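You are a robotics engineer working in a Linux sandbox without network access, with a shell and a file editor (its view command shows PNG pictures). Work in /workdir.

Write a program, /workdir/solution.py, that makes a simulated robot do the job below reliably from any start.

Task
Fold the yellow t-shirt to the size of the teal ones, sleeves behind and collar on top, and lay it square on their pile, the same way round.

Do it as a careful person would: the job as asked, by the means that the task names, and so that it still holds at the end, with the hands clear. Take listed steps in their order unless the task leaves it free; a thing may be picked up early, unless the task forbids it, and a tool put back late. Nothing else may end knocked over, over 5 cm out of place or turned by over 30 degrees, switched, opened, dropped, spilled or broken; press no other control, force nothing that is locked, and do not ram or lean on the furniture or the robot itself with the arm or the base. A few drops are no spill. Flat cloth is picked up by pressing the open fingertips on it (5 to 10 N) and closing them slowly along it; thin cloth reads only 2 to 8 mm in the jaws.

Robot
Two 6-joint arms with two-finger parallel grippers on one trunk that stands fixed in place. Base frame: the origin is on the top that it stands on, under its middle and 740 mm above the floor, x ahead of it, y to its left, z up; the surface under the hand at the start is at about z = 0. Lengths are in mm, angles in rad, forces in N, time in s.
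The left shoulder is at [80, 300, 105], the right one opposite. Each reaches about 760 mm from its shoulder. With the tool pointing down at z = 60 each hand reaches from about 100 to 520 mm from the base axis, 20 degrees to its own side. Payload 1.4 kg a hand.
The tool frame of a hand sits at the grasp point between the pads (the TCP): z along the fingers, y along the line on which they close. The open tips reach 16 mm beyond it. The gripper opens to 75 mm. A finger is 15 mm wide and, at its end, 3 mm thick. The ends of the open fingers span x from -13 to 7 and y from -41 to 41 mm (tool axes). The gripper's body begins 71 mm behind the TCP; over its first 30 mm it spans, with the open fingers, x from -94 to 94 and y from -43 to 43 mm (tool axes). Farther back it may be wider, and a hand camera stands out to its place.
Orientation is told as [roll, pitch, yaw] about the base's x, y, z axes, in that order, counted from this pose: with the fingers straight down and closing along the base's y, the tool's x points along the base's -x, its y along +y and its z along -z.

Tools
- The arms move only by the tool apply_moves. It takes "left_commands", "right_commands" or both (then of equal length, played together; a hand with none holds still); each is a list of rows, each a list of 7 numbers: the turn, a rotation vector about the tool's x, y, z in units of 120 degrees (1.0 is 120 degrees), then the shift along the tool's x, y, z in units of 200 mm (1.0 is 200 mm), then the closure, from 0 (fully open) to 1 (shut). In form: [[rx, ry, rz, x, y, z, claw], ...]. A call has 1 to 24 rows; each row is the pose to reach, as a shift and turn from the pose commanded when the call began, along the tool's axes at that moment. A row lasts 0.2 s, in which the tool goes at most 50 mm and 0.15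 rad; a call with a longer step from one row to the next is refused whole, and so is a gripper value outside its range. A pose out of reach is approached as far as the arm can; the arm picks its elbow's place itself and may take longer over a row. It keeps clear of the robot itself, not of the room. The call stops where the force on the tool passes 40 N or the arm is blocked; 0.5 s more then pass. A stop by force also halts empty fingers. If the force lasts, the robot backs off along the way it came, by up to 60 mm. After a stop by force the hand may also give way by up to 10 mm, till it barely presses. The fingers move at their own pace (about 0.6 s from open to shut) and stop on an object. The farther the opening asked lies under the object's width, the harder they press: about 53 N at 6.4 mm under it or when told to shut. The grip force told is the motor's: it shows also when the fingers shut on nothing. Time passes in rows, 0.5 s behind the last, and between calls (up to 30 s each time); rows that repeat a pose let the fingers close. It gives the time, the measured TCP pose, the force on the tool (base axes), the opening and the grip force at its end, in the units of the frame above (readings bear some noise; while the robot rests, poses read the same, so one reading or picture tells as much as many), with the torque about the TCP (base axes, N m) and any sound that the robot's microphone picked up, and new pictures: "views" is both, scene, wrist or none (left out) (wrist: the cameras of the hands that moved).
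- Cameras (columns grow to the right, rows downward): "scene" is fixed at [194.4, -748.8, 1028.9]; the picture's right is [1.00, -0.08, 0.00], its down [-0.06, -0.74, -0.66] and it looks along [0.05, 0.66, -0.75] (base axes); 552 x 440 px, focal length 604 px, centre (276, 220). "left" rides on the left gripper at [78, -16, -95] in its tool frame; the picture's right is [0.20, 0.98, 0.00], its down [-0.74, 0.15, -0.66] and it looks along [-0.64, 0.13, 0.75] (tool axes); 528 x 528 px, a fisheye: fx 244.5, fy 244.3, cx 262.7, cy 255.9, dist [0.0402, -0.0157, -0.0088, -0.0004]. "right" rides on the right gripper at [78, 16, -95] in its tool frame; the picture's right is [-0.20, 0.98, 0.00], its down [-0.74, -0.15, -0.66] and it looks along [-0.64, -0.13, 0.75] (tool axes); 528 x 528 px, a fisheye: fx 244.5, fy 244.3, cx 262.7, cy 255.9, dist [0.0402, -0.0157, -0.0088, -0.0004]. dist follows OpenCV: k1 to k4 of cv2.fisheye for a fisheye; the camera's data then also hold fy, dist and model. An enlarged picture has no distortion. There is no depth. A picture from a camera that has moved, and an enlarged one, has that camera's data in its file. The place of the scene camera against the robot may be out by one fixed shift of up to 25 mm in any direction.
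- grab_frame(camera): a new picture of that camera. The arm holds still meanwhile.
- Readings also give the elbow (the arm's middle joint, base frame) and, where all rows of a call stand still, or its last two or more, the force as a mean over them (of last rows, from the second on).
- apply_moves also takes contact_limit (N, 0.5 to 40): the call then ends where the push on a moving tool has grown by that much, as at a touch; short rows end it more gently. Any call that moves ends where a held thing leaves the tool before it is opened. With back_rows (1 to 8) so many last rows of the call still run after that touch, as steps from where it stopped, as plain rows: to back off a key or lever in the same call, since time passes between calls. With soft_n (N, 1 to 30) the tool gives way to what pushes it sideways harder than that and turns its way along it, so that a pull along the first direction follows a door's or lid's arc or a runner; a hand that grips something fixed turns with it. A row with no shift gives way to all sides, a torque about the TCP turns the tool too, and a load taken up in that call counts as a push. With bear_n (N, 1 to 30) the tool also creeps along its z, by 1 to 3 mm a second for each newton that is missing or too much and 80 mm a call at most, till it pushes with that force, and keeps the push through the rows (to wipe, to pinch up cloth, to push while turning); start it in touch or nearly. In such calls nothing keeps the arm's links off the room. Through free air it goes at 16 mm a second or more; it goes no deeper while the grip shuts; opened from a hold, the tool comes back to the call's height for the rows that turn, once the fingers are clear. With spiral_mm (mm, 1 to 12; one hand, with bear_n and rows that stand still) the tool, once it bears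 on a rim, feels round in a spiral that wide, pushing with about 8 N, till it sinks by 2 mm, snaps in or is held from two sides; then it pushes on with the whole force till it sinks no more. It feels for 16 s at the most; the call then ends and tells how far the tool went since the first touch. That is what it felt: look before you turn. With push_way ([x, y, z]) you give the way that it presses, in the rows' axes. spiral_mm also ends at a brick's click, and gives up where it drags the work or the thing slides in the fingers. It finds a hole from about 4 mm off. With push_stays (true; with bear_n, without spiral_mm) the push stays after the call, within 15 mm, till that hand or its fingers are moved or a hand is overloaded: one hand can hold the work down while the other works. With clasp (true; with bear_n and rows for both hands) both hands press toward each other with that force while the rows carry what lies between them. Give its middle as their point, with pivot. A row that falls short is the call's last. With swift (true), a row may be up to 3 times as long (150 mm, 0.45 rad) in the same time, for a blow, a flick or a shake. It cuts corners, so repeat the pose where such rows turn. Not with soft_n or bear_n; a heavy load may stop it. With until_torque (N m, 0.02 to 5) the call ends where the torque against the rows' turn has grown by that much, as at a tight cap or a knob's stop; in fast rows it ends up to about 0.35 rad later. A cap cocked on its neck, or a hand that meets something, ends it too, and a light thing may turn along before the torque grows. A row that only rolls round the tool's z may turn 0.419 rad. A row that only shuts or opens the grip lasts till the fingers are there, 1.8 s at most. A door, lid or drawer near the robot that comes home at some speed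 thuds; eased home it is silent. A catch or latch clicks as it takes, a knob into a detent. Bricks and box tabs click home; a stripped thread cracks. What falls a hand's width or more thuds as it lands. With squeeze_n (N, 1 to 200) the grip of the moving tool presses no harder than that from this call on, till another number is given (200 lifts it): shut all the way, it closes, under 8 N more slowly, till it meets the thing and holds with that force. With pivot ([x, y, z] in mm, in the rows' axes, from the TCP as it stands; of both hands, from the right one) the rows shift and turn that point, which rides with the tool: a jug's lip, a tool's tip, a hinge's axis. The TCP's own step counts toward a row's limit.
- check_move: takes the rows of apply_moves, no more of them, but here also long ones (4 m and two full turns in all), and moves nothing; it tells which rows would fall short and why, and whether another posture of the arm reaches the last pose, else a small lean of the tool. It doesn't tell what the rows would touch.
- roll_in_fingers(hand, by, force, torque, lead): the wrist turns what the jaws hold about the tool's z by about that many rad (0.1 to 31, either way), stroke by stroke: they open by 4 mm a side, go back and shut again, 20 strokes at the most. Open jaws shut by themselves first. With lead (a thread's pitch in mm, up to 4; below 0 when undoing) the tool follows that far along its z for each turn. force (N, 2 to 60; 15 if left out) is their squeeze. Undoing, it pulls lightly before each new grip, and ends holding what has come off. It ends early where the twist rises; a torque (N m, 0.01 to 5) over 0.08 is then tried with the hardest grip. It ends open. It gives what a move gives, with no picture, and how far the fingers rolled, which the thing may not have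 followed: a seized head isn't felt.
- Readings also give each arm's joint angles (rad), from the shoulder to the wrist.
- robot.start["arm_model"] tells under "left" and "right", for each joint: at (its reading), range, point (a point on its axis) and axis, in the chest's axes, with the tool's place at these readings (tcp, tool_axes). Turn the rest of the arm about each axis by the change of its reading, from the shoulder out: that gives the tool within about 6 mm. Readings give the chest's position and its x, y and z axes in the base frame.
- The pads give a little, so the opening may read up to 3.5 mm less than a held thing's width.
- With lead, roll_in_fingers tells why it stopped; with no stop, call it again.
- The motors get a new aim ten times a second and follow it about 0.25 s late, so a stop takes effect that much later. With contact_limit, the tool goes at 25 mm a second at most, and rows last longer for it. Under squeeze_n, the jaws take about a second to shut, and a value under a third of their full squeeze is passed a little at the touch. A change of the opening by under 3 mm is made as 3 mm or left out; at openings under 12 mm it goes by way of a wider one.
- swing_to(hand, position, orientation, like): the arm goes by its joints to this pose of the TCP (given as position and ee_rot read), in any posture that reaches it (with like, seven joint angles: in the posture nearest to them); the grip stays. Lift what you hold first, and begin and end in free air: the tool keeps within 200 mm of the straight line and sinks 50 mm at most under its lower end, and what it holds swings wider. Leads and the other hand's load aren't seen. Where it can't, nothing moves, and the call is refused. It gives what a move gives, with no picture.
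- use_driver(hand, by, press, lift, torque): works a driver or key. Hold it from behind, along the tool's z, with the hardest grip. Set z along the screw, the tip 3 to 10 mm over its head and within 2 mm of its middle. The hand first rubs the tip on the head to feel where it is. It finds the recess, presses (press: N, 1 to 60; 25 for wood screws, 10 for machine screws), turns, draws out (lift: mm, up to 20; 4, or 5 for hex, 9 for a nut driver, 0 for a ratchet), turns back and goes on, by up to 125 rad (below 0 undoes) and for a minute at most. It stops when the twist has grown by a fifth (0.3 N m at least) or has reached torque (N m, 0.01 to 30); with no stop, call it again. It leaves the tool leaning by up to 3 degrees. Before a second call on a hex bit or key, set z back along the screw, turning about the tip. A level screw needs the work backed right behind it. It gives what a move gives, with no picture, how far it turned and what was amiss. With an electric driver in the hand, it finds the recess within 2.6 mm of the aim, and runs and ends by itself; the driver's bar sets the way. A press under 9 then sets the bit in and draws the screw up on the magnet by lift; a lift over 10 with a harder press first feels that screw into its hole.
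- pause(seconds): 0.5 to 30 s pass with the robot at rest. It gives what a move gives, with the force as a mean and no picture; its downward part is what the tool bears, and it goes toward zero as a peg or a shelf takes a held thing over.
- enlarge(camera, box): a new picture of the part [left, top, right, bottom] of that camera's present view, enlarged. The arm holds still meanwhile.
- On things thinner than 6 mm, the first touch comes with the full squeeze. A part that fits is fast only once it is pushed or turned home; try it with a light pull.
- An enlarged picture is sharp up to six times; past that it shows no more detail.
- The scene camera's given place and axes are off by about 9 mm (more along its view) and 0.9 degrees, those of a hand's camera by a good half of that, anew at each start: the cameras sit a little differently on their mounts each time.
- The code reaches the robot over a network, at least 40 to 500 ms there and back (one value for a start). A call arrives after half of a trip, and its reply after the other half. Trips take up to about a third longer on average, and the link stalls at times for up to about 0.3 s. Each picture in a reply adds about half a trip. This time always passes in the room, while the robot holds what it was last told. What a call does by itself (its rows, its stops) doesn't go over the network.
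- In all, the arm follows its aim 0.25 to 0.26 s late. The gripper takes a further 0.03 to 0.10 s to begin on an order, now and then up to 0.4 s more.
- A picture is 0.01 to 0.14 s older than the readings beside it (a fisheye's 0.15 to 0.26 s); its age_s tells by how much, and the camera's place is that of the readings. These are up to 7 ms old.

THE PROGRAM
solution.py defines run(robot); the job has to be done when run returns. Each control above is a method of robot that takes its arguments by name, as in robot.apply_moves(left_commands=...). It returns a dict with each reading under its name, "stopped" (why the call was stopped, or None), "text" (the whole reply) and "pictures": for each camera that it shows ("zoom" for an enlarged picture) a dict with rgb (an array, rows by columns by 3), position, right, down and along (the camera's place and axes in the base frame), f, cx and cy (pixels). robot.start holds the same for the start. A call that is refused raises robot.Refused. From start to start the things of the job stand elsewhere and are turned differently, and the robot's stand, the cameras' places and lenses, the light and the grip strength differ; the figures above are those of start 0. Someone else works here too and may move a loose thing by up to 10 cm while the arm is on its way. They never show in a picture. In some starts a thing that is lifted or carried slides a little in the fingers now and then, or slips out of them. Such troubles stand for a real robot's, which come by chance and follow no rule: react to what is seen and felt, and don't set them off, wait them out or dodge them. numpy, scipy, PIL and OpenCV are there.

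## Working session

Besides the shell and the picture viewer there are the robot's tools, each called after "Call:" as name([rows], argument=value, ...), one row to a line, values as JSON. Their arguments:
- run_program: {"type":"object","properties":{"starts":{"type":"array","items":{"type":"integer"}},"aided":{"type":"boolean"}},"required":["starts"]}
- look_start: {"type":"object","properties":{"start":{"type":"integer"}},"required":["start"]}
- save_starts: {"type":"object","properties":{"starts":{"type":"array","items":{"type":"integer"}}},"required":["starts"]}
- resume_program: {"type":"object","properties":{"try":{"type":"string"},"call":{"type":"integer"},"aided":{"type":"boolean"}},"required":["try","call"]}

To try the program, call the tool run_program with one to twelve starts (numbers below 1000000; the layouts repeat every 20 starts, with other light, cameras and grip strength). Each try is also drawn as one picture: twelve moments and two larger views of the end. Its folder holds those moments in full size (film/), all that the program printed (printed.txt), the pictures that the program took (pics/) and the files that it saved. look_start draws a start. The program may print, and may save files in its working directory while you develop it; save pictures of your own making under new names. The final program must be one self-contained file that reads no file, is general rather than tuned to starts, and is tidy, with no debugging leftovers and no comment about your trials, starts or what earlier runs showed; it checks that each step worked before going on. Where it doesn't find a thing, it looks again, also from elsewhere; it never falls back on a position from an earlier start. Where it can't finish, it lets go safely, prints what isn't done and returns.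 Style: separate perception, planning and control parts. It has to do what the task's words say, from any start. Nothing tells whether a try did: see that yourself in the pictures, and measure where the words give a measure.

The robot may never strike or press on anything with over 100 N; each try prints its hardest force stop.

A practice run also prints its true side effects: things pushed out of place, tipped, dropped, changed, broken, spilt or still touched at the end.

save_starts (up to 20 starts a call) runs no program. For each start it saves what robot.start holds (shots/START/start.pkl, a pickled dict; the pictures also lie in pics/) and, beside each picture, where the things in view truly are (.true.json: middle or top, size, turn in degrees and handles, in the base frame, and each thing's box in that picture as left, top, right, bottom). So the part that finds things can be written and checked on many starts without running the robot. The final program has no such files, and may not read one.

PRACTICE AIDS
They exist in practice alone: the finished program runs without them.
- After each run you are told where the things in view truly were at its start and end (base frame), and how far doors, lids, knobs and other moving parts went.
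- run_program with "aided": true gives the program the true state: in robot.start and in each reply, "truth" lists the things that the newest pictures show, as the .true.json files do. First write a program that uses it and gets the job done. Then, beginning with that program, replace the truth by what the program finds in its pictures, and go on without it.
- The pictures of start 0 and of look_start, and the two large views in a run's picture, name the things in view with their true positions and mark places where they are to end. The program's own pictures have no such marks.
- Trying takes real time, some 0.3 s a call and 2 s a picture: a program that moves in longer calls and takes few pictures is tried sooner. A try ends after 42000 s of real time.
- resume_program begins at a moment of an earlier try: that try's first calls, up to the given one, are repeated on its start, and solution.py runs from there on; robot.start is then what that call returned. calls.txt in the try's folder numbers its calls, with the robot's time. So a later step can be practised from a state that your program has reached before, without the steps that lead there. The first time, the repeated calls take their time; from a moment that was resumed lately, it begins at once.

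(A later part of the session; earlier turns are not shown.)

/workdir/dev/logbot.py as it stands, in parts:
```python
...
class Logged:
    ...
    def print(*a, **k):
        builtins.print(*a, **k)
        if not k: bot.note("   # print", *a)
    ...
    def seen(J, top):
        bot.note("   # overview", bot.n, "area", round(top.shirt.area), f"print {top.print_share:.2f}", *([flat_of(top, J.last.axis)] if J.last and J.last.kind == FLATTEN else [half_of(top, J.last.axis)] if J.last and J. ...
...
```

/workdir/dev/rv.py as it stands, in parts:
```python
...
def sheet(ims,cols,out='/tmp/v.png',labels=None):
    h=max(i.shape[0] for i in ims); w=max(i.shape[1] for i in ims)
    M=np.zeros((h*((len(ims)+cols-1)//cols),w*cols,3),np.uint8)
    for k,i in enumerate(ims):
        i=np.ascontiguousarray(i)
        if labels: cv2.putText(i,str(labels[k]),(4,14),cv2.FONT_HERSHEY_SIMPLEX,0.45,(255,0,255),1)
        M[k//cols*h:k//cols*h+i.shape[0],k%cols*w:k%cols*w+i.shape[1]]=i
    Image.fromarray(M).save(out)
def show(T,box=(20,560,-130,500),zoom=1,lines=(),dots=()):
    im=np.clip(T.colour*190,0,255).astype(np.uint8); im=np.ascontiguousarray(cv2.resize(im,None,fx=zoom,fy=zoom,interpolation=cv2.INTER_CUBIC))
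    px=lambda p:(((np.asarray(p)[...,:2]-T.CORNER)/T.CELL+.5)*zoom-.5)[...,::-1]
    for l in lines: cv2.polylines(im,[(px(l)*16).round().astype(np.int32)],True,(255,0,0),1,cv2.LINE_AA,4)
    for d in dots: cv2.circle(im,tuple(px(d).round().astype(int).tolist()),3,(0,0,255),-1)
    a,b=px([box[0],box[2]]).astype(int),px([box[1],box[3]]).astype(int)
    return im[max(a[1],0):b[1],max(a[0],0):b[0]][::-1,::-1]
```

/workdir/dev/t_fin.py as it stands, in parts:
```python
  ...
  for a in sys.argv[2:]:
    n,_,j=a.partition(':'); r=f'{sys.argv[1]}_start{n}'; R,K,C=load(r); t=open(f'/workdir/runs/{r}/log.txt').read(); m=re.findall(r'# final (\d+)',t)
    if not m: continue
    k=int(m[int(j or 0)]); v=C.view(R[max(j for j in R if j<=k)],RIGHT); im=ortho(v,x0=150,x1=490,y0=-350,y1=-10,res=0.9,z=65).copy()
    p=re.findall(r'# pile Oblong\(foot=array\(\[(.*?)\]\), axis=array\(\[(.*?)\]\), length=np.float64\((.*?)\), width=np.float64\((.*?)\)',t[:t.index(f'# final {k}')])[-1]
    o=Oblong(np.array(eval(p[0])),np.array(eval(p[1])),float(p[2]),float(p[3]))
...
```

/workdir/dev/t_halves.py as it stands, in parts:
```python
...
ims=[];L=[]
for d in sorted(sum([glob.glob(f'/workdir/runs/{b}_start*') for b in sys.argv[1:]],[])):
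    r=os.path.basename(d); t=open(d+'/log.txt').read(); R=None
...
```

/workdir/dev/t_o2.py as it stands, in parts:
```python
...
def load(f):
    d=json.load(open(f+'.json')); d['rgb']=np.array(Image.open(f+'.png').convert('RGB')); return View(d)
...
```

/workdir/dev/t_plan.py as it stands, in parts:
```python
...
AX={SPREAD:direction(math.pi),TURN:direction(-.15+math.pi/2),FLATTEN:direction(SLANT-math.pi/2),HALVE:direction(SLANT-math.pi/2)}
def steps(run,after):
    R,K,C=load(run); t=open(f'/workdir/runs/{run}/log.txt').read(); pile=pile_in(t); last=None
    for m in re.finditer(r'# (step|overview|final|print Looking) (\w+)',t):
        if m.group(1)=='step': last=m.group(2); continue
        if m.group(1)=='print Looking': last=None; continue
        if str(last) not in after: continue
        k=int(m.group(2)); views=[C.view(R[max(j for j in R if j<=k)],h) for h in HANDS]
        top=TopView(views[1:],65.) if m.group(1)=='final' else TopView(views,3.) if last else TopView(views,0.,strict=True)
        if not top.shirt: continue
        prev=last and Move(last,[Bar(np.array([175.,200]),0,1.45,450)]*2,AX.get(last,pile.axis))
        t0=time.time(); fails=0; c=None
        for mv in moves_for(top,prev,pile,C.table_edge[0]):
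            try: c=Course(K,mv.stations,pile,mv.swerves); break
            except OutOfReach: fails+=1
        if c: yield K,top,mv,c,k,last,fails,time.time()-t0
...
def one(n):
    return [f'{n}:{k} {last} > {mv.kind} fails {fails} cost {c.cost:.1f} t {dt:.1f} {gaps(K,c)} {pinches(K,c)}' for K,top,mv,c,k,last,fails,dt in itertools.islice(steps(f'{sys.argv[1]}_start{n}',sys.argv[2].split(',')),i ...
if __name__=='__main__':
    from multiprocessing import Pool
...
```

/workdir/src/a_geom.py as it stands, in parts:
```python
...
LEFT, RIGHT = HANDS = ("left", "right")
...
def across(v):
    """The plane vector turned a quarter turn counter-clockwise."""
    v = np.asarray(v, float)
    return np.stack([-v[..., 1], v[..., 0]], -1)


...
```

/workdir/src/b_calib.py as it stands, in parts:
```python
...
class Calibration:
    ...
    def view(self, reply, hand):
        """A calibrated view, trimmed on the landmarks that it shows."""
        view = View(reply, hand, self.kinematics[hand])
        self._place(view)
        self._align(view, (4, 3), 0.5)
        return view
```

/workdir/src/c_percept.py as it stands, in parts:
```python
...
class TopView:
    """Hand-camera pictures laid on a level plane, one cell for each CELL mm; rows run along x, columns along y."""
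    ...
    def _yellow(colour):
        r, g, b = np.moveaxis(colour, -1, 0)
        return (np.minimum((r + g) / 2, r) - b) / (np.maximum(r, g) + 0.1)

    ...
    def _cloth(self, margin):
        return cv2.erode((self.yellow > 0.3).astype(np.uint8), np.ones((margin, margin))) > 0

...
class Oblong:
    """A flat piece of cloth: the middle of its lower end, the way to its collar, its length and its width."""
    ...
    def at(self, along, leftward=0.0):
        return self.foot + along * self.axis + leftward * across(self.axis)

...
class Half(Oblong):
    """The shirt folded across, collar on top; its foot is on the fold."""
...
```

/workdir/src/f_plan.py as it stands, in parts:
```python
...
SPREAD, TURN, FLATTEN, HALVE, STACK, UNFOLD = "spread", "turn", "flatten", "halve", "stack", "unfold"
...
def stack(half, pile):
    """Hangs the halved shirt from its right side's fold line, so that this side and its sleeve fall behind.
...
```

View /workdir/start0/pics/000_right.png

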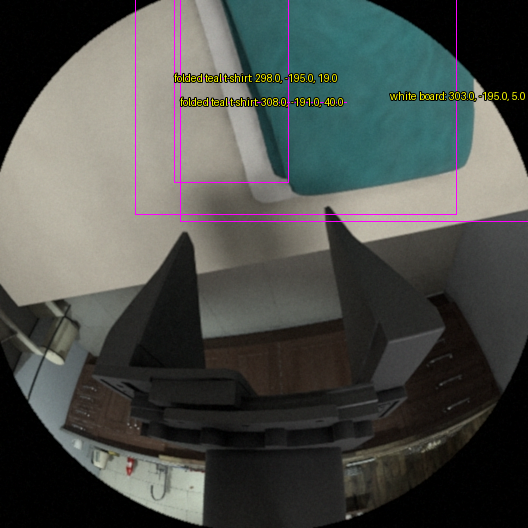

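```bash
cd /workdir/dev; cat > t_reg.py <<'E'
from t_plan import *
def reg(top,now,spot,r=110):
    c=((spot-top.CORNER)/top.CELL).round().astype(int); n=int(r/top.CELL); m=10
    f=lambda T:cv2.GaussianBlur(np.dstack([T.yellow,T.colour[...,1]/(T.colour[...,0]+.05)]).astype(np.float32),(0,0),1)
    A,B=f(top),f(now); s=np.s_[c[0]-n:c[0]+n,c[1]-n:c[1]+n]
    mask=cv2.erode(now.seen.astype(np.uint8),np.ones((7,7)))[s]
    E=cv2.matchTemplate(A[c[0]-n-m:c[0]+n+m,c[1]-n-m:c[1]+n+m],B[s],cv2.TM_SQDIFF,mask=np.dstack([mask]*2).astype(np.float32))
    i=np.array(np.unravel_index(E.argmin(),E.shape)).clip(1,2*m-1); sub=lambda a,b,c:(a-c)/(2*(a-2*b+c)+1e-9)
    return (i-m+[sub(*E[i[0]-1:i[0]+2,i[1]]),sub(*E[i[0],i[1]-1:i[1]+2])])*top.CELL
if __name__=='__main__':
  for n in sys.argv[2:]:
    run=f'{sys.argv[1]}_start{n}'; R,K,C=load(run); t=open(f'/workdir/runs/{run}/log.txt').read()
    m=re.search(r'# overview (\d+)[^\n]*Half.*?# step stack[^\n]*? l \[(.*?)\] swerve (\S+) r \[(.*?)\].*?\n(\d+) apply[^\n]*\n[^\n]*l tip \[(.*?)\][^\n]*r tip \[(.*?)\][^\n]*\n[^\n]*\n[^\n]*l tip \[(.*?)\][^\n]*r tip \[(.*?)\]',t,re.S)
    V=lambda s:np.array(list(map(float,s.split())))[:2]
    top=TopView([C.view(R[int(m.group(1))],h) for h in HANDS],3.); ax=AX[HALVE]; M=np.c_[ax,-across(ax)]; out=[]
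    for h,g,hv,pr in zip(HANDS,(m.group(2),m.group(4)),m.group(6,7),m.group(8,9)):
        now=TopView([C.view(R[int(m.group(5))],h)],3.); d=reg(top,now,V(g))
        out+=[d@M,(V(hv)-V(g))@M,(V(pr)-V(g))@M]
    print(n,m.group(3),'L view',out[0].round(1),'hov',out[1].round(),'press',out[2].round(),'| R view',out[3].round(1),'hov',out[4].round(),'press',out[5].round(),'| skew view',round((out[0]-out[3])[1],1),'press',round((out[2]-out[5])[1],1))
E
python3 t_reg.py 013 36 37 38 39 40 41 42 43 44 45 46 47;python3 t_reg.py 011 26 27 28 29 33 34
```

```text
36 0.30 L view [0.2 4.5] hov [1. 2.] press [3. 9.] | R view [ 5.  -2.2] hov [-1. -1.] press [-1.  0.] | skew view 6.7 press 8.2
37 0.00 L view [1.6 4.2] hov [0. 1.] press [2. 0.] | R view [3.8 1. ] hov [-2.  2.] press [-2.  1.] | skew view 3.1 press -0.4
38 0.30 L view [-0.7  4.5] hov [1. 2.] press [ 4. 10.] | R view [ 9.9 -1.1] hov [ 4. -6.] press [-1. 12.] | skew view 5.6 press -1.6
39 0.30 L view [0.4 4.8] hov [1. 2.] press [ 5. 10.] | R view [3.2 1.3] hov [2. 0.] press [ 2. -1.] | skew view 3.6 press 10.4
40 0.30 L view [-1.1  4.9] hov [0. 1.] press [ 5. 10.] | R view [3.7 0.5] hov [-2. -2.] press [-2. -0.] | skew view 4.4 press 10.4
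41 0.30 L view [2.2 5.1] hov [-1.  3.] press [ 5. 10.] | R view [1.2 0.7] hov [-1.  0.] press [0. 0.] | skew view 4.4 press 9.8
42 0.30 L view [-2.1  4. ] hov [ 1. -0.] press [4. 6.] | R view [ 1.4 -0.1] hov [ 2. -3.] press [ 0. -2.] | skew view 4.1 press 8.2
43 0.30 L view [0.9 2.8] hov [-1.  0.] press [4. 7.] | R view [1.4 1. ] hov [1. 2.] press [-1.  1.] | skew view 1.8 press 5.6
44 0.00 L view [-0.   2.7] hov [1. 2.] press [3. 2.] | R view [2.1 2.1] hov [-1.  1.] press [-2.  1.] | skew view 0.6 press 1.5
45 0.30 L view [-0.4  3.2] hov [1. 2.] press [3. 6.] | R view [5.6 1.2] hov [-1.  0.] press [-1.  1.] | skew view 2.0 press 5.0
46 0.30 L view [-0.6  2.8] hov [-2. -2.] press [4. 6.] | R view [3.1 0.1] hov [ 2. -2.] press [-1. -2.] | skew view 2.6 press 7.9
47 0.30 L view [-1.9  4.5] hov [2. 2.] press [5. 8.] | R view [2.8 2.4] hov [-0. -1.] press [-1.  0.] | skew view 2.0 press 7.5
26 0.30 L view [0.1 1.8] hov [-3.  0.] press [4. 7.] | R view [4.  1.9] hov [ 1. -0.] press [-1. -2.] | skew view -0.0 press 9.1
27 0.30 L view [-0.1  5.6] hov [0. 1.] press [3. 9.] | R view [ 4.  -0.5] hov [-2.  2.] press [-1.  0.] | skew view 6.1 press 8.2
28 0.30 L view [0.7 5.8] hov [2. 2.] press [5. 9.] | R view [1.2 3.3] hov [2. 0.] press [-0. -7.] | skew view 2.6 press 16.1
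29 0.00 L view [1.2 3.2] hov [-1.  0.] press [2. 0.] | R view [3.4 0.9] hov [0. 0.] press [-1. -4.] | skew view 2.3 press 4.1
33 0.30 L view [-2.2  4.1] hov [1. 1.] press [3. 6.] | R view [ 4.3 -1.2] hov [ 1. -3.] press [-1. -1.] | skew view 5.3 press 6.9
34 0.30 L view [-1.1  3.4] hov [ 4. -0.] press [4. 7.] | R view [6.1 0.3] hov [0. 0.] press [-1. -3.] | skew view 3.0 press 10.1
```

```bash
cd /workdir/dev; cat > t_col5.py <<'E'
from t_plan import *
def finals(batches):
    for b in batches:
      for d in sorted(glob.glob(f'/workdir/runs/{b}_start*'),key=lambda d:int(d.split('start')[-1])):
        t=open(d+'/log.txt').read(); ks=list(dict.fromkeys(map(int,re.findall(r'# final (\d+)',t))))
        if not ks: continue
        R,K,C=load(d.split('/')[-1])
        for k in ks:
            p=re.findall(r'# pile (Oblong.*)',t[:t.index(f'# final {k}')])[-1]
            yield f"{d.split('start')[-1]}:{k}",C.view(R[max(j for j in R if j<=k)],RIGHT),eval(p,{**globals(),'array':np.array})
if __name__=='__main__':
    F=list(finals(sys.argv[1:])); pickle.dump([(n,TopView([v],65.).colour.astype(np.float16),p) for n,v,p in F],open('/tmp/finals.pkl','wb')); print(len(F),F[0][1].position)
E
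python3 t_col5.py 010 011 013; cat > t_col6.py <<'E'
from rv import *
F=pickle.load(open('/tmp/finals.pkl','rb')); ims=[];L=[]
def top_of(col):
    T=TopView.__new__(TopView); T.colour=col.astype(np.float32); T.yellow=T._yellow(T.colour); T.seen=T.colour.sum(2)>0; T.z=65; return T
if __name__=='__main__':
  for n,col,p in F:
    T=top_of(col); r=cv2.GaussianBlur(T.colour[...,0],(0,0),1.0); cloth=T._cloth(5)
    base=cv2.morphologyEx(r,cv2.MORPH_CLOSE,cv2.getStructuringElement(cv2.MORPH_ELLIPSE,(9,9))); d=(1-r/base)*cloth
    c=((p.at(p.length/2)-T.CORNER)/1.5).astype(int); im=d[c[0]-88:c[0]+88,c[1]-80:c[1]+80][::-1,::-1]
    ims.append(np.dstack([np.clip(im*1500,0,255).astype(np.uint8)]*3)); L.append(n)
  sheet(ims,8,labels=L)
E
python3 t_col6.py
```

```text
32 [ 293.53 -190.64  603.58]/workdir/dev/t_col6.py:8: RuntimeWarning: invalid value encountered in divide
  base=cv2.morphologyEx(r,cv2.MORPH_CLOSE,cv2.getStructuringElement(cv2.MORPH_ELLIPSE,(9,9))); d=(1-r/base)*cloth
/workdir/dev/t_col6.py:10: RuntimeWarning: invalid value encountered in cast
  ims.append(np.dstack([np.clip(im*1500,0,255).astype(np.uint8)]*3)); L.append(n)
```

View /tmp/v.png

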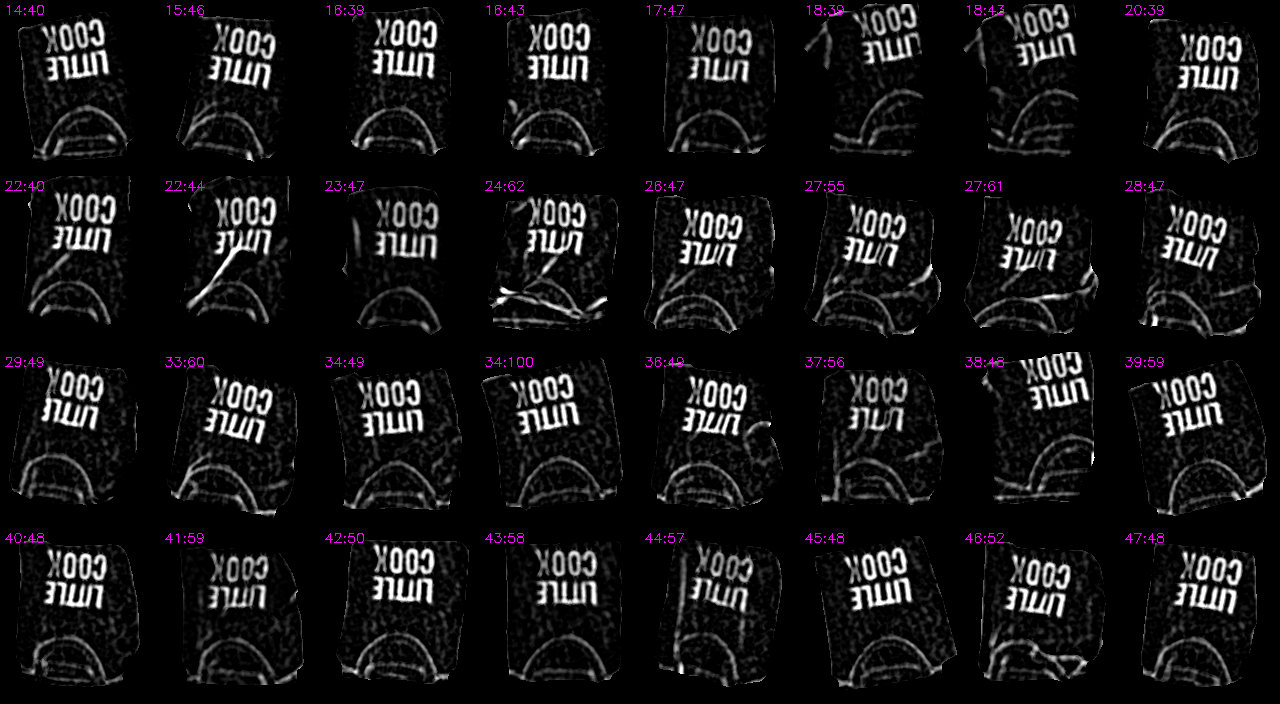

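```bash
cd /workdir; awk '/# overview 38/{p=1} /# final/{p=0} p' runs/013_start38/log.txt | cut -c1-215 | sed -E 's/np.float64|array|apply_moves|real [0-9\/]+//g'; cd dev; python3 - <<'E'
from t_plan import *
ims=[];L=[]
for run in ('013_start38','010_start18'):
    R,K,C=load(run); t=open(f'/workdir/runs/{run}/log.txt').read(); k=int(re.search(r'# overview (\d+)[^\n]*Half',t).group(1)); k2=min(j for j in R if j>k)
    m=re.search(r'# step stack[^\n]*? l \[(.*?)\] swerve (\S+) r \[(.*?)\]',t); D=[np.array(list(map(float,m.group(i).split()))) for i in (1,3)]
    for j,hs in ((k,HANDS),(k2,[LEFT]),(k2,[RIGHT])):
        ims.append(show(TopView([C.view(R[j],h) for h in hs],3.),(130,500,-70,430),zoom=1.4,dots=D)); L.append(f'{run} {j}')
sheet(ims,3,labels=L)
E
```

```text
   # overview 38 area 75912 print 1.08 Half(foot=([207.23, 233.98]), axis=([ 0.94, -0.34]), length=(211.84105972770675), width=314.0, hem=(219.8943245219948))
39  rows 18 t=140.0  | l [169.0, 136.5, 156.0] F[0.1, -0.3, -0.2] w59.7 g0.0 | r [356.3, 90.6, 163.1] F[-6.3, -8.4, -5.6] w60.4 g0.0   
   # at l tip [184. 148. 139.] err [-0.  0.  0.] w 59.7 r tip [360.  84. 141.] err [1. 0. 2.] w 60.4
40 check_move rows 22 t=None    every row is in reach
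   # step stack cost 1.3 gap 60/54 l [184. 148.] swerve 0.30 r [360.  84.] swerve 0.00
41  rows 8 t=142.7  | l [168.6, 132.0, 70.8] F[2.0, 0.3, 1.2] w59.7 g0.1 | r [361.8, 98.0, 69.3] F[-3.4, -2.9, -2.5] w60.4 g0.0   
   # at l tip [184. 146.  54.] err [-1. -2.  5.] w 59.7 r tip [366.  88.  52.] err [6. 4. 2.] w 60.4
42  rows 18 t=147.6  | l [169.6, 121.9, 24.1] F[-0.5, -1.9, 5.9] w4.2 g52.0 | r [350.1, 82.8, 26.1] F[-0.4, -0.9, 9.8] w4.1 g15.5   
   # at l tip [184. 137.   6.] err [ 11. -24.  13.] w 4.2 r tip [355.  73.   8.] err [ 0. -1. 26.] w 4.1
43  rows 15 t=151.4  | l [296.0, 204.4, 339.2] F[0.2, -2.0, -1.4] w4.0 g51.4 | r [351.3, 18.9, 344.5] F[-8.0, -4.7, -11.3] w3.9 g13.3   
   # at l tip [302. 197. 321.] err [ 1.  1. -2.] w 4.0 r tip [358.  25. 321.] err [-2.  2. -1.] w 3.9
44  rows 17 t=155.6  | l [410.0, -83.9, 382.9] F[6.9, -4.9, 6.8] w3.9 g51.0 | r [211.9, -95.6, 387.8] F[0.4, -1.2, -2.4] w3.7 g13.7   
   # at l tip [411. -90. 360.] err [-3.  2. -4.] w 3.9 r tip [232. -98. 363.] err [ 1. -0. -1.] w 3.7
45  rows 11 t=158.6  | l [421.2, -266.4, 249.0] F[-2.9, 3.4, -2.6] w3.7 g52.2 | r [233.0, -277.8, 254.0] F[1.2, 0.8, 1.0] w3.7 g12.6   
   # at l tip [ 419. -271.  229.] err [-1.  2. -4.] w 3.7 r tip [ 239. -279.  234.] err [ 2. -0.  2.] w 3.7
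46  rows 13 t=162.0  | l [423.4, -102.9, 89.4] F[3.1, -3.4, 1.2] w3.6 g52.4 | r [215.8, -87.6, 86.6] F[0.3, -2.9, -0.5] w3.7 g12.2   
   # at l tip [ 415. -102.   70.] err [ 1. -7.  4.] w 3.6 r tip [ 234. -110.   68.] err [ 3. -2.  2.] w 3.7
47  rows 14 t=166.3  | l [444.0, 93.4, 317.0] F[-0.6, 0.1, 0.0] w16.6 g0.1 | r [308.6, -105.5, 334.9] F[0.5, 0.2, -0.5] w17.7 g0.1   
48  rows 14 t=169.9  | l [362.5, 263.0, 516.1] F[0.8, -0.3, 1.3] w0.0 g40.1 | r [351.8, -213.1, 515.3] F[-0.4, 1.0, -3.1] w0.0 g40.1   
   # at l tip [385. 263. 498.] err [ 1. -2. -1.] w 0.0 r tip [ 372. -204.  492.] err [ 1.  0. -1.] w 0.0
```

View /tmp/v.png

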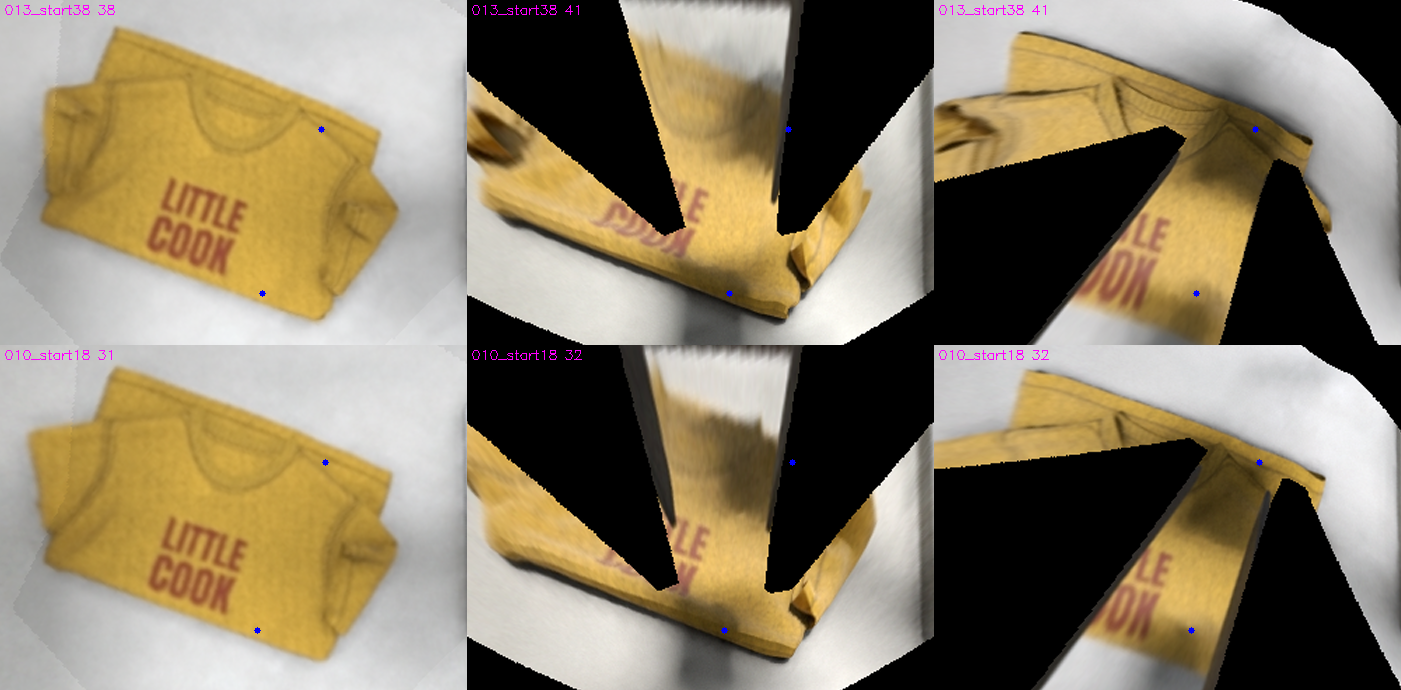

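```bash
cd /workdir; ls; wc -l src/*.py; cat dev/mk.sh; cat dev/e8.py; cat dev/logbot.py
```

```text
dev
pics
runs
shots
solution.py
src
src_old1
src_old2
src_old3
src_old4
src_old5
src_old6
start0
  227 src/a_geom.py
  259 src/b_calib.py
  254 src/c_percept.py
  242 src/e_motion.py
  173 src/f_plan.py
  138 src/g_control.py
  138 src/h_skills.py
   95 src/i_job.py
 1526 total
#!/bin/sh
cd /workdir; python3 dev/build.py solution.py a_geom.py b_calib.py c_percept.py e_motion.py f_plan.py g_control.py h_skills.py i_job.py "$@"


VARIANTS = {36 + k: dict(STACK_STROKE=stroke, STACK_OPENING=opening, STACK_SLACK=slack) for k, (opening, slack, stroke) in enumerate(
    itertools.product((60.0, 48.0), (4.0, -2.0), ((45.0, 0.0), (45.0, 14.0), (4.0, 10.0))))}


def experiment(bot, wrap_method):
    Job.ROUNDS, Job.ROUNDS_TO_REFOLD = 8, 6

import os, re, time, pickle, traceback
np.set_printoptions(precision=2, suppress=True, linewidth=200)


class Logged:
    """Development wrapper: logs every call and keeps the replies."""
    def __init__(self, robot):
        self.robot, self.start, self.Refused = robot, robot.start, robot.Refused
        self.file = open("log.txt", "w"); self.n = 0; self.t0 = time.time(); self.truth = None
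        self.keep(robot.start)
    def note(self, *a):
        print(*a, file=self.file, flush=True)
    def keep(self, r):
        if r.get("truth"):
            t = r["truth"]; t = t["things"] if isinstance(t, dict) else t
            self.truth = {**(self.truth or {})}
            for th in t:
                key = th["name"] if "teal" not in th["name"] else "teal%d" % (th["centre"][2] > 30)
                self.truth[key] = th
                if key.startswith("yellow"): self.note("      shirt", {k: v for k, v in th.items() if k not in ("name", "box", "corners")})
        if r.get("pictures"):
            pickle.dump(dict(r), open("r%03d.pkl" % self.n, "wb"))
    def __getattr__(self, name):
        def call(**k):
            t = time.time(); r = getattr(self.robot, name)(**k); self.n += 1
            rows = len(k.get("left_commands") or k.get("right_commands") or [])
            s = f"{self.n} {name} rows {rows} t={r.get('time')} real {time.time()-t:.0f}/{time.time()-self.t0:.0f} "
            if "left_position" in r:
                for h in HANDS: s += f"| {h[0]} {r[h+'_position']} F{r[h+'_contact_force']} w{r[h+'_gripper_width']} g{r[h+'_grip_force']} "
            extra = [l for l in r["text"].split("\n") if not l.startswith(("left_", "right_", "chest", "time", "left joints", "right joints", "truth"))]
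            if name == "check_move": extra = [r["text"][:300]]
            self.note(s, "STOP " + r["stopped"] if r.get("stopped") else "", " | ".join(extra)[:300])
            self.keep(r)
            return r
        return call


def start_number():
    return int(re.search(r"start(\d+)", os.getcwd()).group(1))


plain_run = run
FORCED = []


def run(robot):
    global print
    import builtins
    bot = Logged(robot)
    def print(*a, **k):
        builtins.print(*a, **k)
        if not k: bot.note("   # print", *a)
    globals().update(VARIANTS.get(start_number(), {})); bot.note("   # variant", VARIANTS.get(start_number()))
    def wrap_method(cls, name, before=None, after=None):
        old = getattr(cls, name)
        def new(self, *a, **k):
            if before: before(self, *a, **k)
            r = old(self, *a, **k)
            if after: after(self, r, *a, **k)
            return r
        setattr(cls, name, new)
    def state(A, *_, **k):
        aims, K = A.aims(), A.kinematics
        bot.note("   # at", *[f"{h[0]} tip {A.tip(h).round()} err {(A.tip(h) - K[h].tip(aims[h])).round()} w {A.width(h)}" for h in HANDS])
    def step(J, r, top):
        move, course = r
        K, st = J.skills.kinematics, move.stations
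        bot.note("   # step", move.kind, f"cost {course.cost:.1f} gap {gap_between(*[x.hulls for x in course.holds.values()]):.0f}/{gap_between(*[x.read_hulls for x in course.holds.values()]):.0f}", *[f"{h[0]} {st[0].end(h).round()} swerve {wrap(2 * (yaw_and_lean(K[h].forward(course.paths[h][0])[1])[0] - st[0].heading)) / 2:.2f}" for h in HANDS])
    def seen(J, top):
        bot.note("   # overview", bot.n, "area", round(top.shirt.area), f"print {top.print_share:.2f}", *([flat_of(top, J.last.axis)] if J.last and J.last.kind == FLATTEN else [half_of(top, J.last.axis)] if J.last and J.last.kind == HALVE else []))
    wrap_method(Arms, "send", after=state)
    wrap_method(Job, "approach", after=step)
    wrap_method(Skills, "approach", after=lambda S, r, *a: r and bot.note("   # ruled out", r))
    wrap_method(Job, "find_shirt", after=seen)
    wrap_method(Job, "find_pile", after=lambda J, r: bot.note("   # pile", J.pile))
    wrap_method(Skills, "calibrate", after=lambda S, r: (bot.note("   # agree", r, S.calibration.table_edge), pickle.dump((S.calibration.errors, S.calibration.table_edge), open("calibration.pkl", "wb"))))
    old_faults = faults_of
    def faults(top, pile):
        found = old_faults(top, pile); bot.note("   # final", bot.n, found)
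        if FORCED and not found: return [FORCED.pop()]
        FORCED.clear(); return found
    globals()["faults_of"] = faults
    experiment(bot, wrap_method)
    try:
        plain_run(bot)
        bot.grab_frame(camera="scene")
    except Exception:
        print(traceback.format_exc()[-900:])
    print("sim", bot.n, "calls, real", round(time.time() - bot.t0))
```

```bash
cd /workdir; cat src/i_job.py; cat src/h_skills.py
```

```text
# --------------------------------------------------------------------------------------
# The job
# --------------------------------------------------------------------------------------

class Job:
    """Looks, makes the move that fits what it sees, and looks again, till the shirt lies neatly on the pile."""

    ROUNDS = 18
    ROUNDS_TO_REFOLD = 6

    def __init__(self, robot):
        self.skills = Skills(robot)
        self.last = None  # the move that left the shirt as it lies, if that is known
        self.pile = None
        self.changes = 0  # how often in a row the shirt seemed to have been moved

    def do(self):
        """Returns the faults that the shirt on the pile still has; raises Trouble if it does not get there."""
        if not any(self.skills.calibrate() > 0.6 for _ in range(3)):
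            raise Hopeless("the cameras could not be calibrated")
        for rounds_left in range(self.ROUNDS, -1, -1):
            try:
                top = None
                if self.last and self.last.kind == STACK:
                    top = TopView(self.skills.look(PILE_VIEW)[1:], PILE_TOP + PACKET_RISE)
                    faults = faults_of(top, self.pile)
                    if not faults or rounds_left < self.ROUNDS_TO_REFOLD:
                        return faults
                    print("Folding the shirt again, as", " and ".join(faults))
                elif self.last is None or self.last.kind == HALVE:
                    self.find_pile()
                if rounds_left:
                    self.make_move(top if top and top.shirt else self.find_shirt())
            except Hopeless:
                raise
            except Trouble as trouble:
                print("Looking again, as", trouble)
                self.skills.let_go()
        raise Hopeless("too many moves went wrong")

    def find_pile(self):
        for posture in PILE_VIEW, OTHER_VIEW, SHIRT_VIEW:
            for view in reversed(self.skills.look(posture)):
                if pile := pile_of(TopView([view], PILE_TOP - 3).pile):
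                    self.pile = pile
                    return
        if self.pile is None:
            raise Hopeless("the pile is not to be seen")

    def find_shirt(self):
        for posture in SHIRT_VIEW, PILE_VIEW, OTHER_VIEW:
            views = self.skills.look(posture)
            top = TopView(views, 3.0) if self.last else TopView(views, 0.0, strict=True)
            if top.shirt:
                return top
        raise Hopeless("the shirt is not to be seen")

    def approach(self, top):
        """Goes to the start of the best move that the arms can make; returns it and its course."""
        for move in moves_for(top, self.last, self.pile, self.skills.calibration.table_edge[0]):
            with suppress(OutOfReach):
                course = Course(self.skills.kinematics, move.stations, self.pile, move.swerves)
                while hands := self.skills.approach(course, move.opening):
                    course.rule_out(hands)
                return move, course
        raise Hopeless("the hands cannot take the shirt as it lies")

    def make_move(self, top):
        move, course = self.approach(top)
        skills, grip = self.skills, move.stations[0]
        now = TopView(skills.hover(course), top.z)
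        if self.changes < 2 and now.change_since(top, [grip.end(hand) for hand in HANDS]) > 400:
            self.changes += 1
            raise Trouble("the shirt has been moved")
        self.changes = 0
        skills.pinch(course, move.closing_rows)
        self.last = None
        try:
            skills.carry(course)
        except Trouble:
            skills.break_off(course)
            raise
        skills.lay_off(course)
        self.last = move


def run(robot):
    job = Job(robot)
    try:
        faults = job.do()
    except Trouble as trouble:
        job.skills.let_go()
        print(f"Not done: the shirt is not folded on the pile, as {trouble}.")
    else:
        print(f"Not done: the shirt is on the pile, but {' and '.join(faults)}." if faults else "Done.")
PARK = np.array([-0.6, -0.3, 1.3, 1.4, 1.57, 0.0])
OWN_SIDE_VIEWS = np.array([[-0.2, -0.25, 1.95, 1.32, 1.11, 0.83], [-0.08, -0.08, 0.71, 1.44, 1.12, 1.94]])
CROSS_VIEWS = np.array([[1.17, -0.26, 2.11, 1.24, 2.22, -1.47], [1.0, 0.19, 1.5, 0.54, 1.16, -0.72],
                        [0.98, 0.17, 1.37, 1.31, 1.28, 1.48], [0.87, 0.21, 0.65, 1.2, 1.46, 1.93]])
SHIRT_VIEW = {LEFT: np.array([-0.25, -0.08, 0.71, 1.44, 1.12, 1.94]), RIGHT: CROSS_VIEWS[-1]}
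PILE_VIEW = {LEFT: SHIRT_VIEW[LEFT], RIGHT: OWN_SIDE_VIEWS[-1]}
OTHER_VIEW = {LEFT: SHIRT_VIEW[RIGHT], RIGHT: SHIRT_VIEW[LEFT]}


class Skills:
    """Looking, pinching, carrying and letting go."""

    HELD = (1.0, 15.0)  # openings of shut jaws with cloth in them
    FREE_PLACE = np.array([430.0, 220.0])
    SETTLING_ROWS = 6

    def __init__(self, robot):
        self.arms = Arms(robot)
        self.kinematics = self.arms.kinematics
        self.calibration = None

    def calibrate(self):
        """Takes the calibration's pictures and returns the share of them that agree with its solution."""
        arms, self.calibration = self.arms, Calibration(self.kinematics)
        for hand, arm in self.kinematics.items():
            self.calibration.add_fingertips(View(arms.robot.start, hand, arm))
        postures = [{hand: view for hand in HANDS} for view in OWN_SIDE_VIEWS]
        for hand, other in (HANDS, HANDS[::-1]):
            postures += [{hand: view, other: PARK} for view in CROSS_VIEWS]
        wide, others = [], []
        for posture in postures:
            arms.travel({hand: self.kinematics[hand].true_angles(q) for hand, q in posture.items()}, opening=0.0)
            arms.wait(self.SETTLING_ROWS)
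            arms.send(views="wrist")
            for hand, q in posture.items():
                if q is not PARK:
                    (wide if q[2] < 1.0 else others).append(View(arms.reply, hand, self.kinematics[hand]))
        arms.fall_in_step()
        return self.calibration.solve(wide, others)

    def _go(self, goals, opening):
        for posture in free_way(self.kinematics, self.arms.aims(), goals, PARK):
            self.arms.travel(posture, opening=opening)

    def _views(self):
        self.arms.wait(self.SETTLING_ROWS)
        self.arms.send(views="wrist")
        return [self.calibration.view(self.arms.reply, hand) for hand in HANDS]

    def look(self, posture):
        """The left and the right camera's view from this posture."""
        self._go({hand: self.kinematics[hand].true_angles(q) for hand, q in posture.items()}, 0.0)
        views = self._views()
        if not self.arms.in_step:
            self.arms.fall_in_step()
        return views

    def approach(self, course, opening):
        """Brings the open hands high over the pinch points. Returns the hands that cannot follow the course."""
        try:
            self._go({hand: hold.high for hand, hold in course.holds.items()}, opening)
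            self.arms.send()
        except Trouble:
            self.look(SHIRT_VIEW)
            return HANDS
        return self.arms.rehearse(course.sketch(Arms.ROWS_PER_CALL))

    def hover(self, course):
        """Comes down to just over the pinch points, and returns the views from there."""
        self.arms.travel({hand: hold.hover for hand, hold in course.holds.items()}, pace=1.2)
        return self._views()

    def pinch(self, course, rows):
        """Presses the open fingertips on the cloth, by aiming as far under it as the arms give, and closes them."""
        def pressing(share):
            return {hand: hold.path[0] + share * hold.give for hand, hold in course.holds.items()}

        arms = self.arms
        arms.travel({hand: 0.72 * hold.path[0] + 0.28 * hold.hover for hand, hold in course.holds.items()}, pace=0.5)
        for share, pace in (0.0, 0.16), (0.3, 0.16), (1.0, 0.35):
            arms.travel(pressing(share), pace=pace)
        arms.wait(2)
        arms.travel(pressing(0.8), pace=1, opening=0.0, least=rows)
        arms.wait(2)
        arms.send()
        arms.travel(pressing(0.0), pace=1)
        self._check_hold("caught no cloth")

    def _check_hold(self, fault):
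        for hand in HANDS:
            if not self.HELD[0] < self.arms.width(hand) < self.HELD[1]:
                raise Trouble(f"the {hand} hand {fault}")

    def carry(self, course):
        """Follows the course to where the cloth is laid down, and checks the hold wherever it rests."""
        arms = self.arms
        for k, station in enumerate(course.stations[1:-1], 1):
            arms.queue(course.leg(k), station.pace)
            if station.rest:
                arms.wait(station.rest)
                arms.send()
                self._check_hold("lost the cloth")
                span = math.dist(*map(arms.tip, HANDS))
                if span < station.span - 40:
                    course.narrow(span + 10)

    def lay_off(self, course):
        """Lets go, and strokes the pinched pleats flat along the course's last leg."""
        arms, last = self.arms, len(course.stations) - 1
        arms.travel(arms.aims(), pace=1, opening=28.0)
        arms.wait(1)
        arms.queue(course.leg(last), course.stations[last].pace)
        self._rise()

    def break_off(self, course):
        """Goes along the course to where the cloth first hangs free, and trails it out on the free part of the table."""
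        arms = self.arms
        hanging = next(k for k, station in enumerate(course.stations) if station.rest)
        station = course.stations[hanging]
        arms.queue(course.way_to(hanging, arms.aims()), 0.8)
        goal = replace(station, middle=self.FREE_PLACE, span=min(station.span, 280.0))
        arms.shift({hand: at_height(goal.end(hand) - station.end(hand), 0.0) for hand in HANDS}, pace=0.8)
        arms.shift({hand: (160 - station.z) * UP for hand in HANDS}, pace=0.8)
        arms.shift({hand: np.array([-150.0, 0.0, -130.0]) for hand in HANDS}, pace=0.8)
        arms.send()

    def let_go(self):
        self.arms.travel(self.arms.aims(), pace=1, opening=36.0)
        self.arms.wait(1)
        self._rise()
        with suppress(Trouble):
            self.arms.send()

    def _rise(self):
        self.arms.shift({hand: 30 * UP for hand in HANDS}, pace=0.4)
        self.arms.shift({hand: np.array([25.0, 0.0, 90.0]) for hand in HANDS}, pace=1)
```

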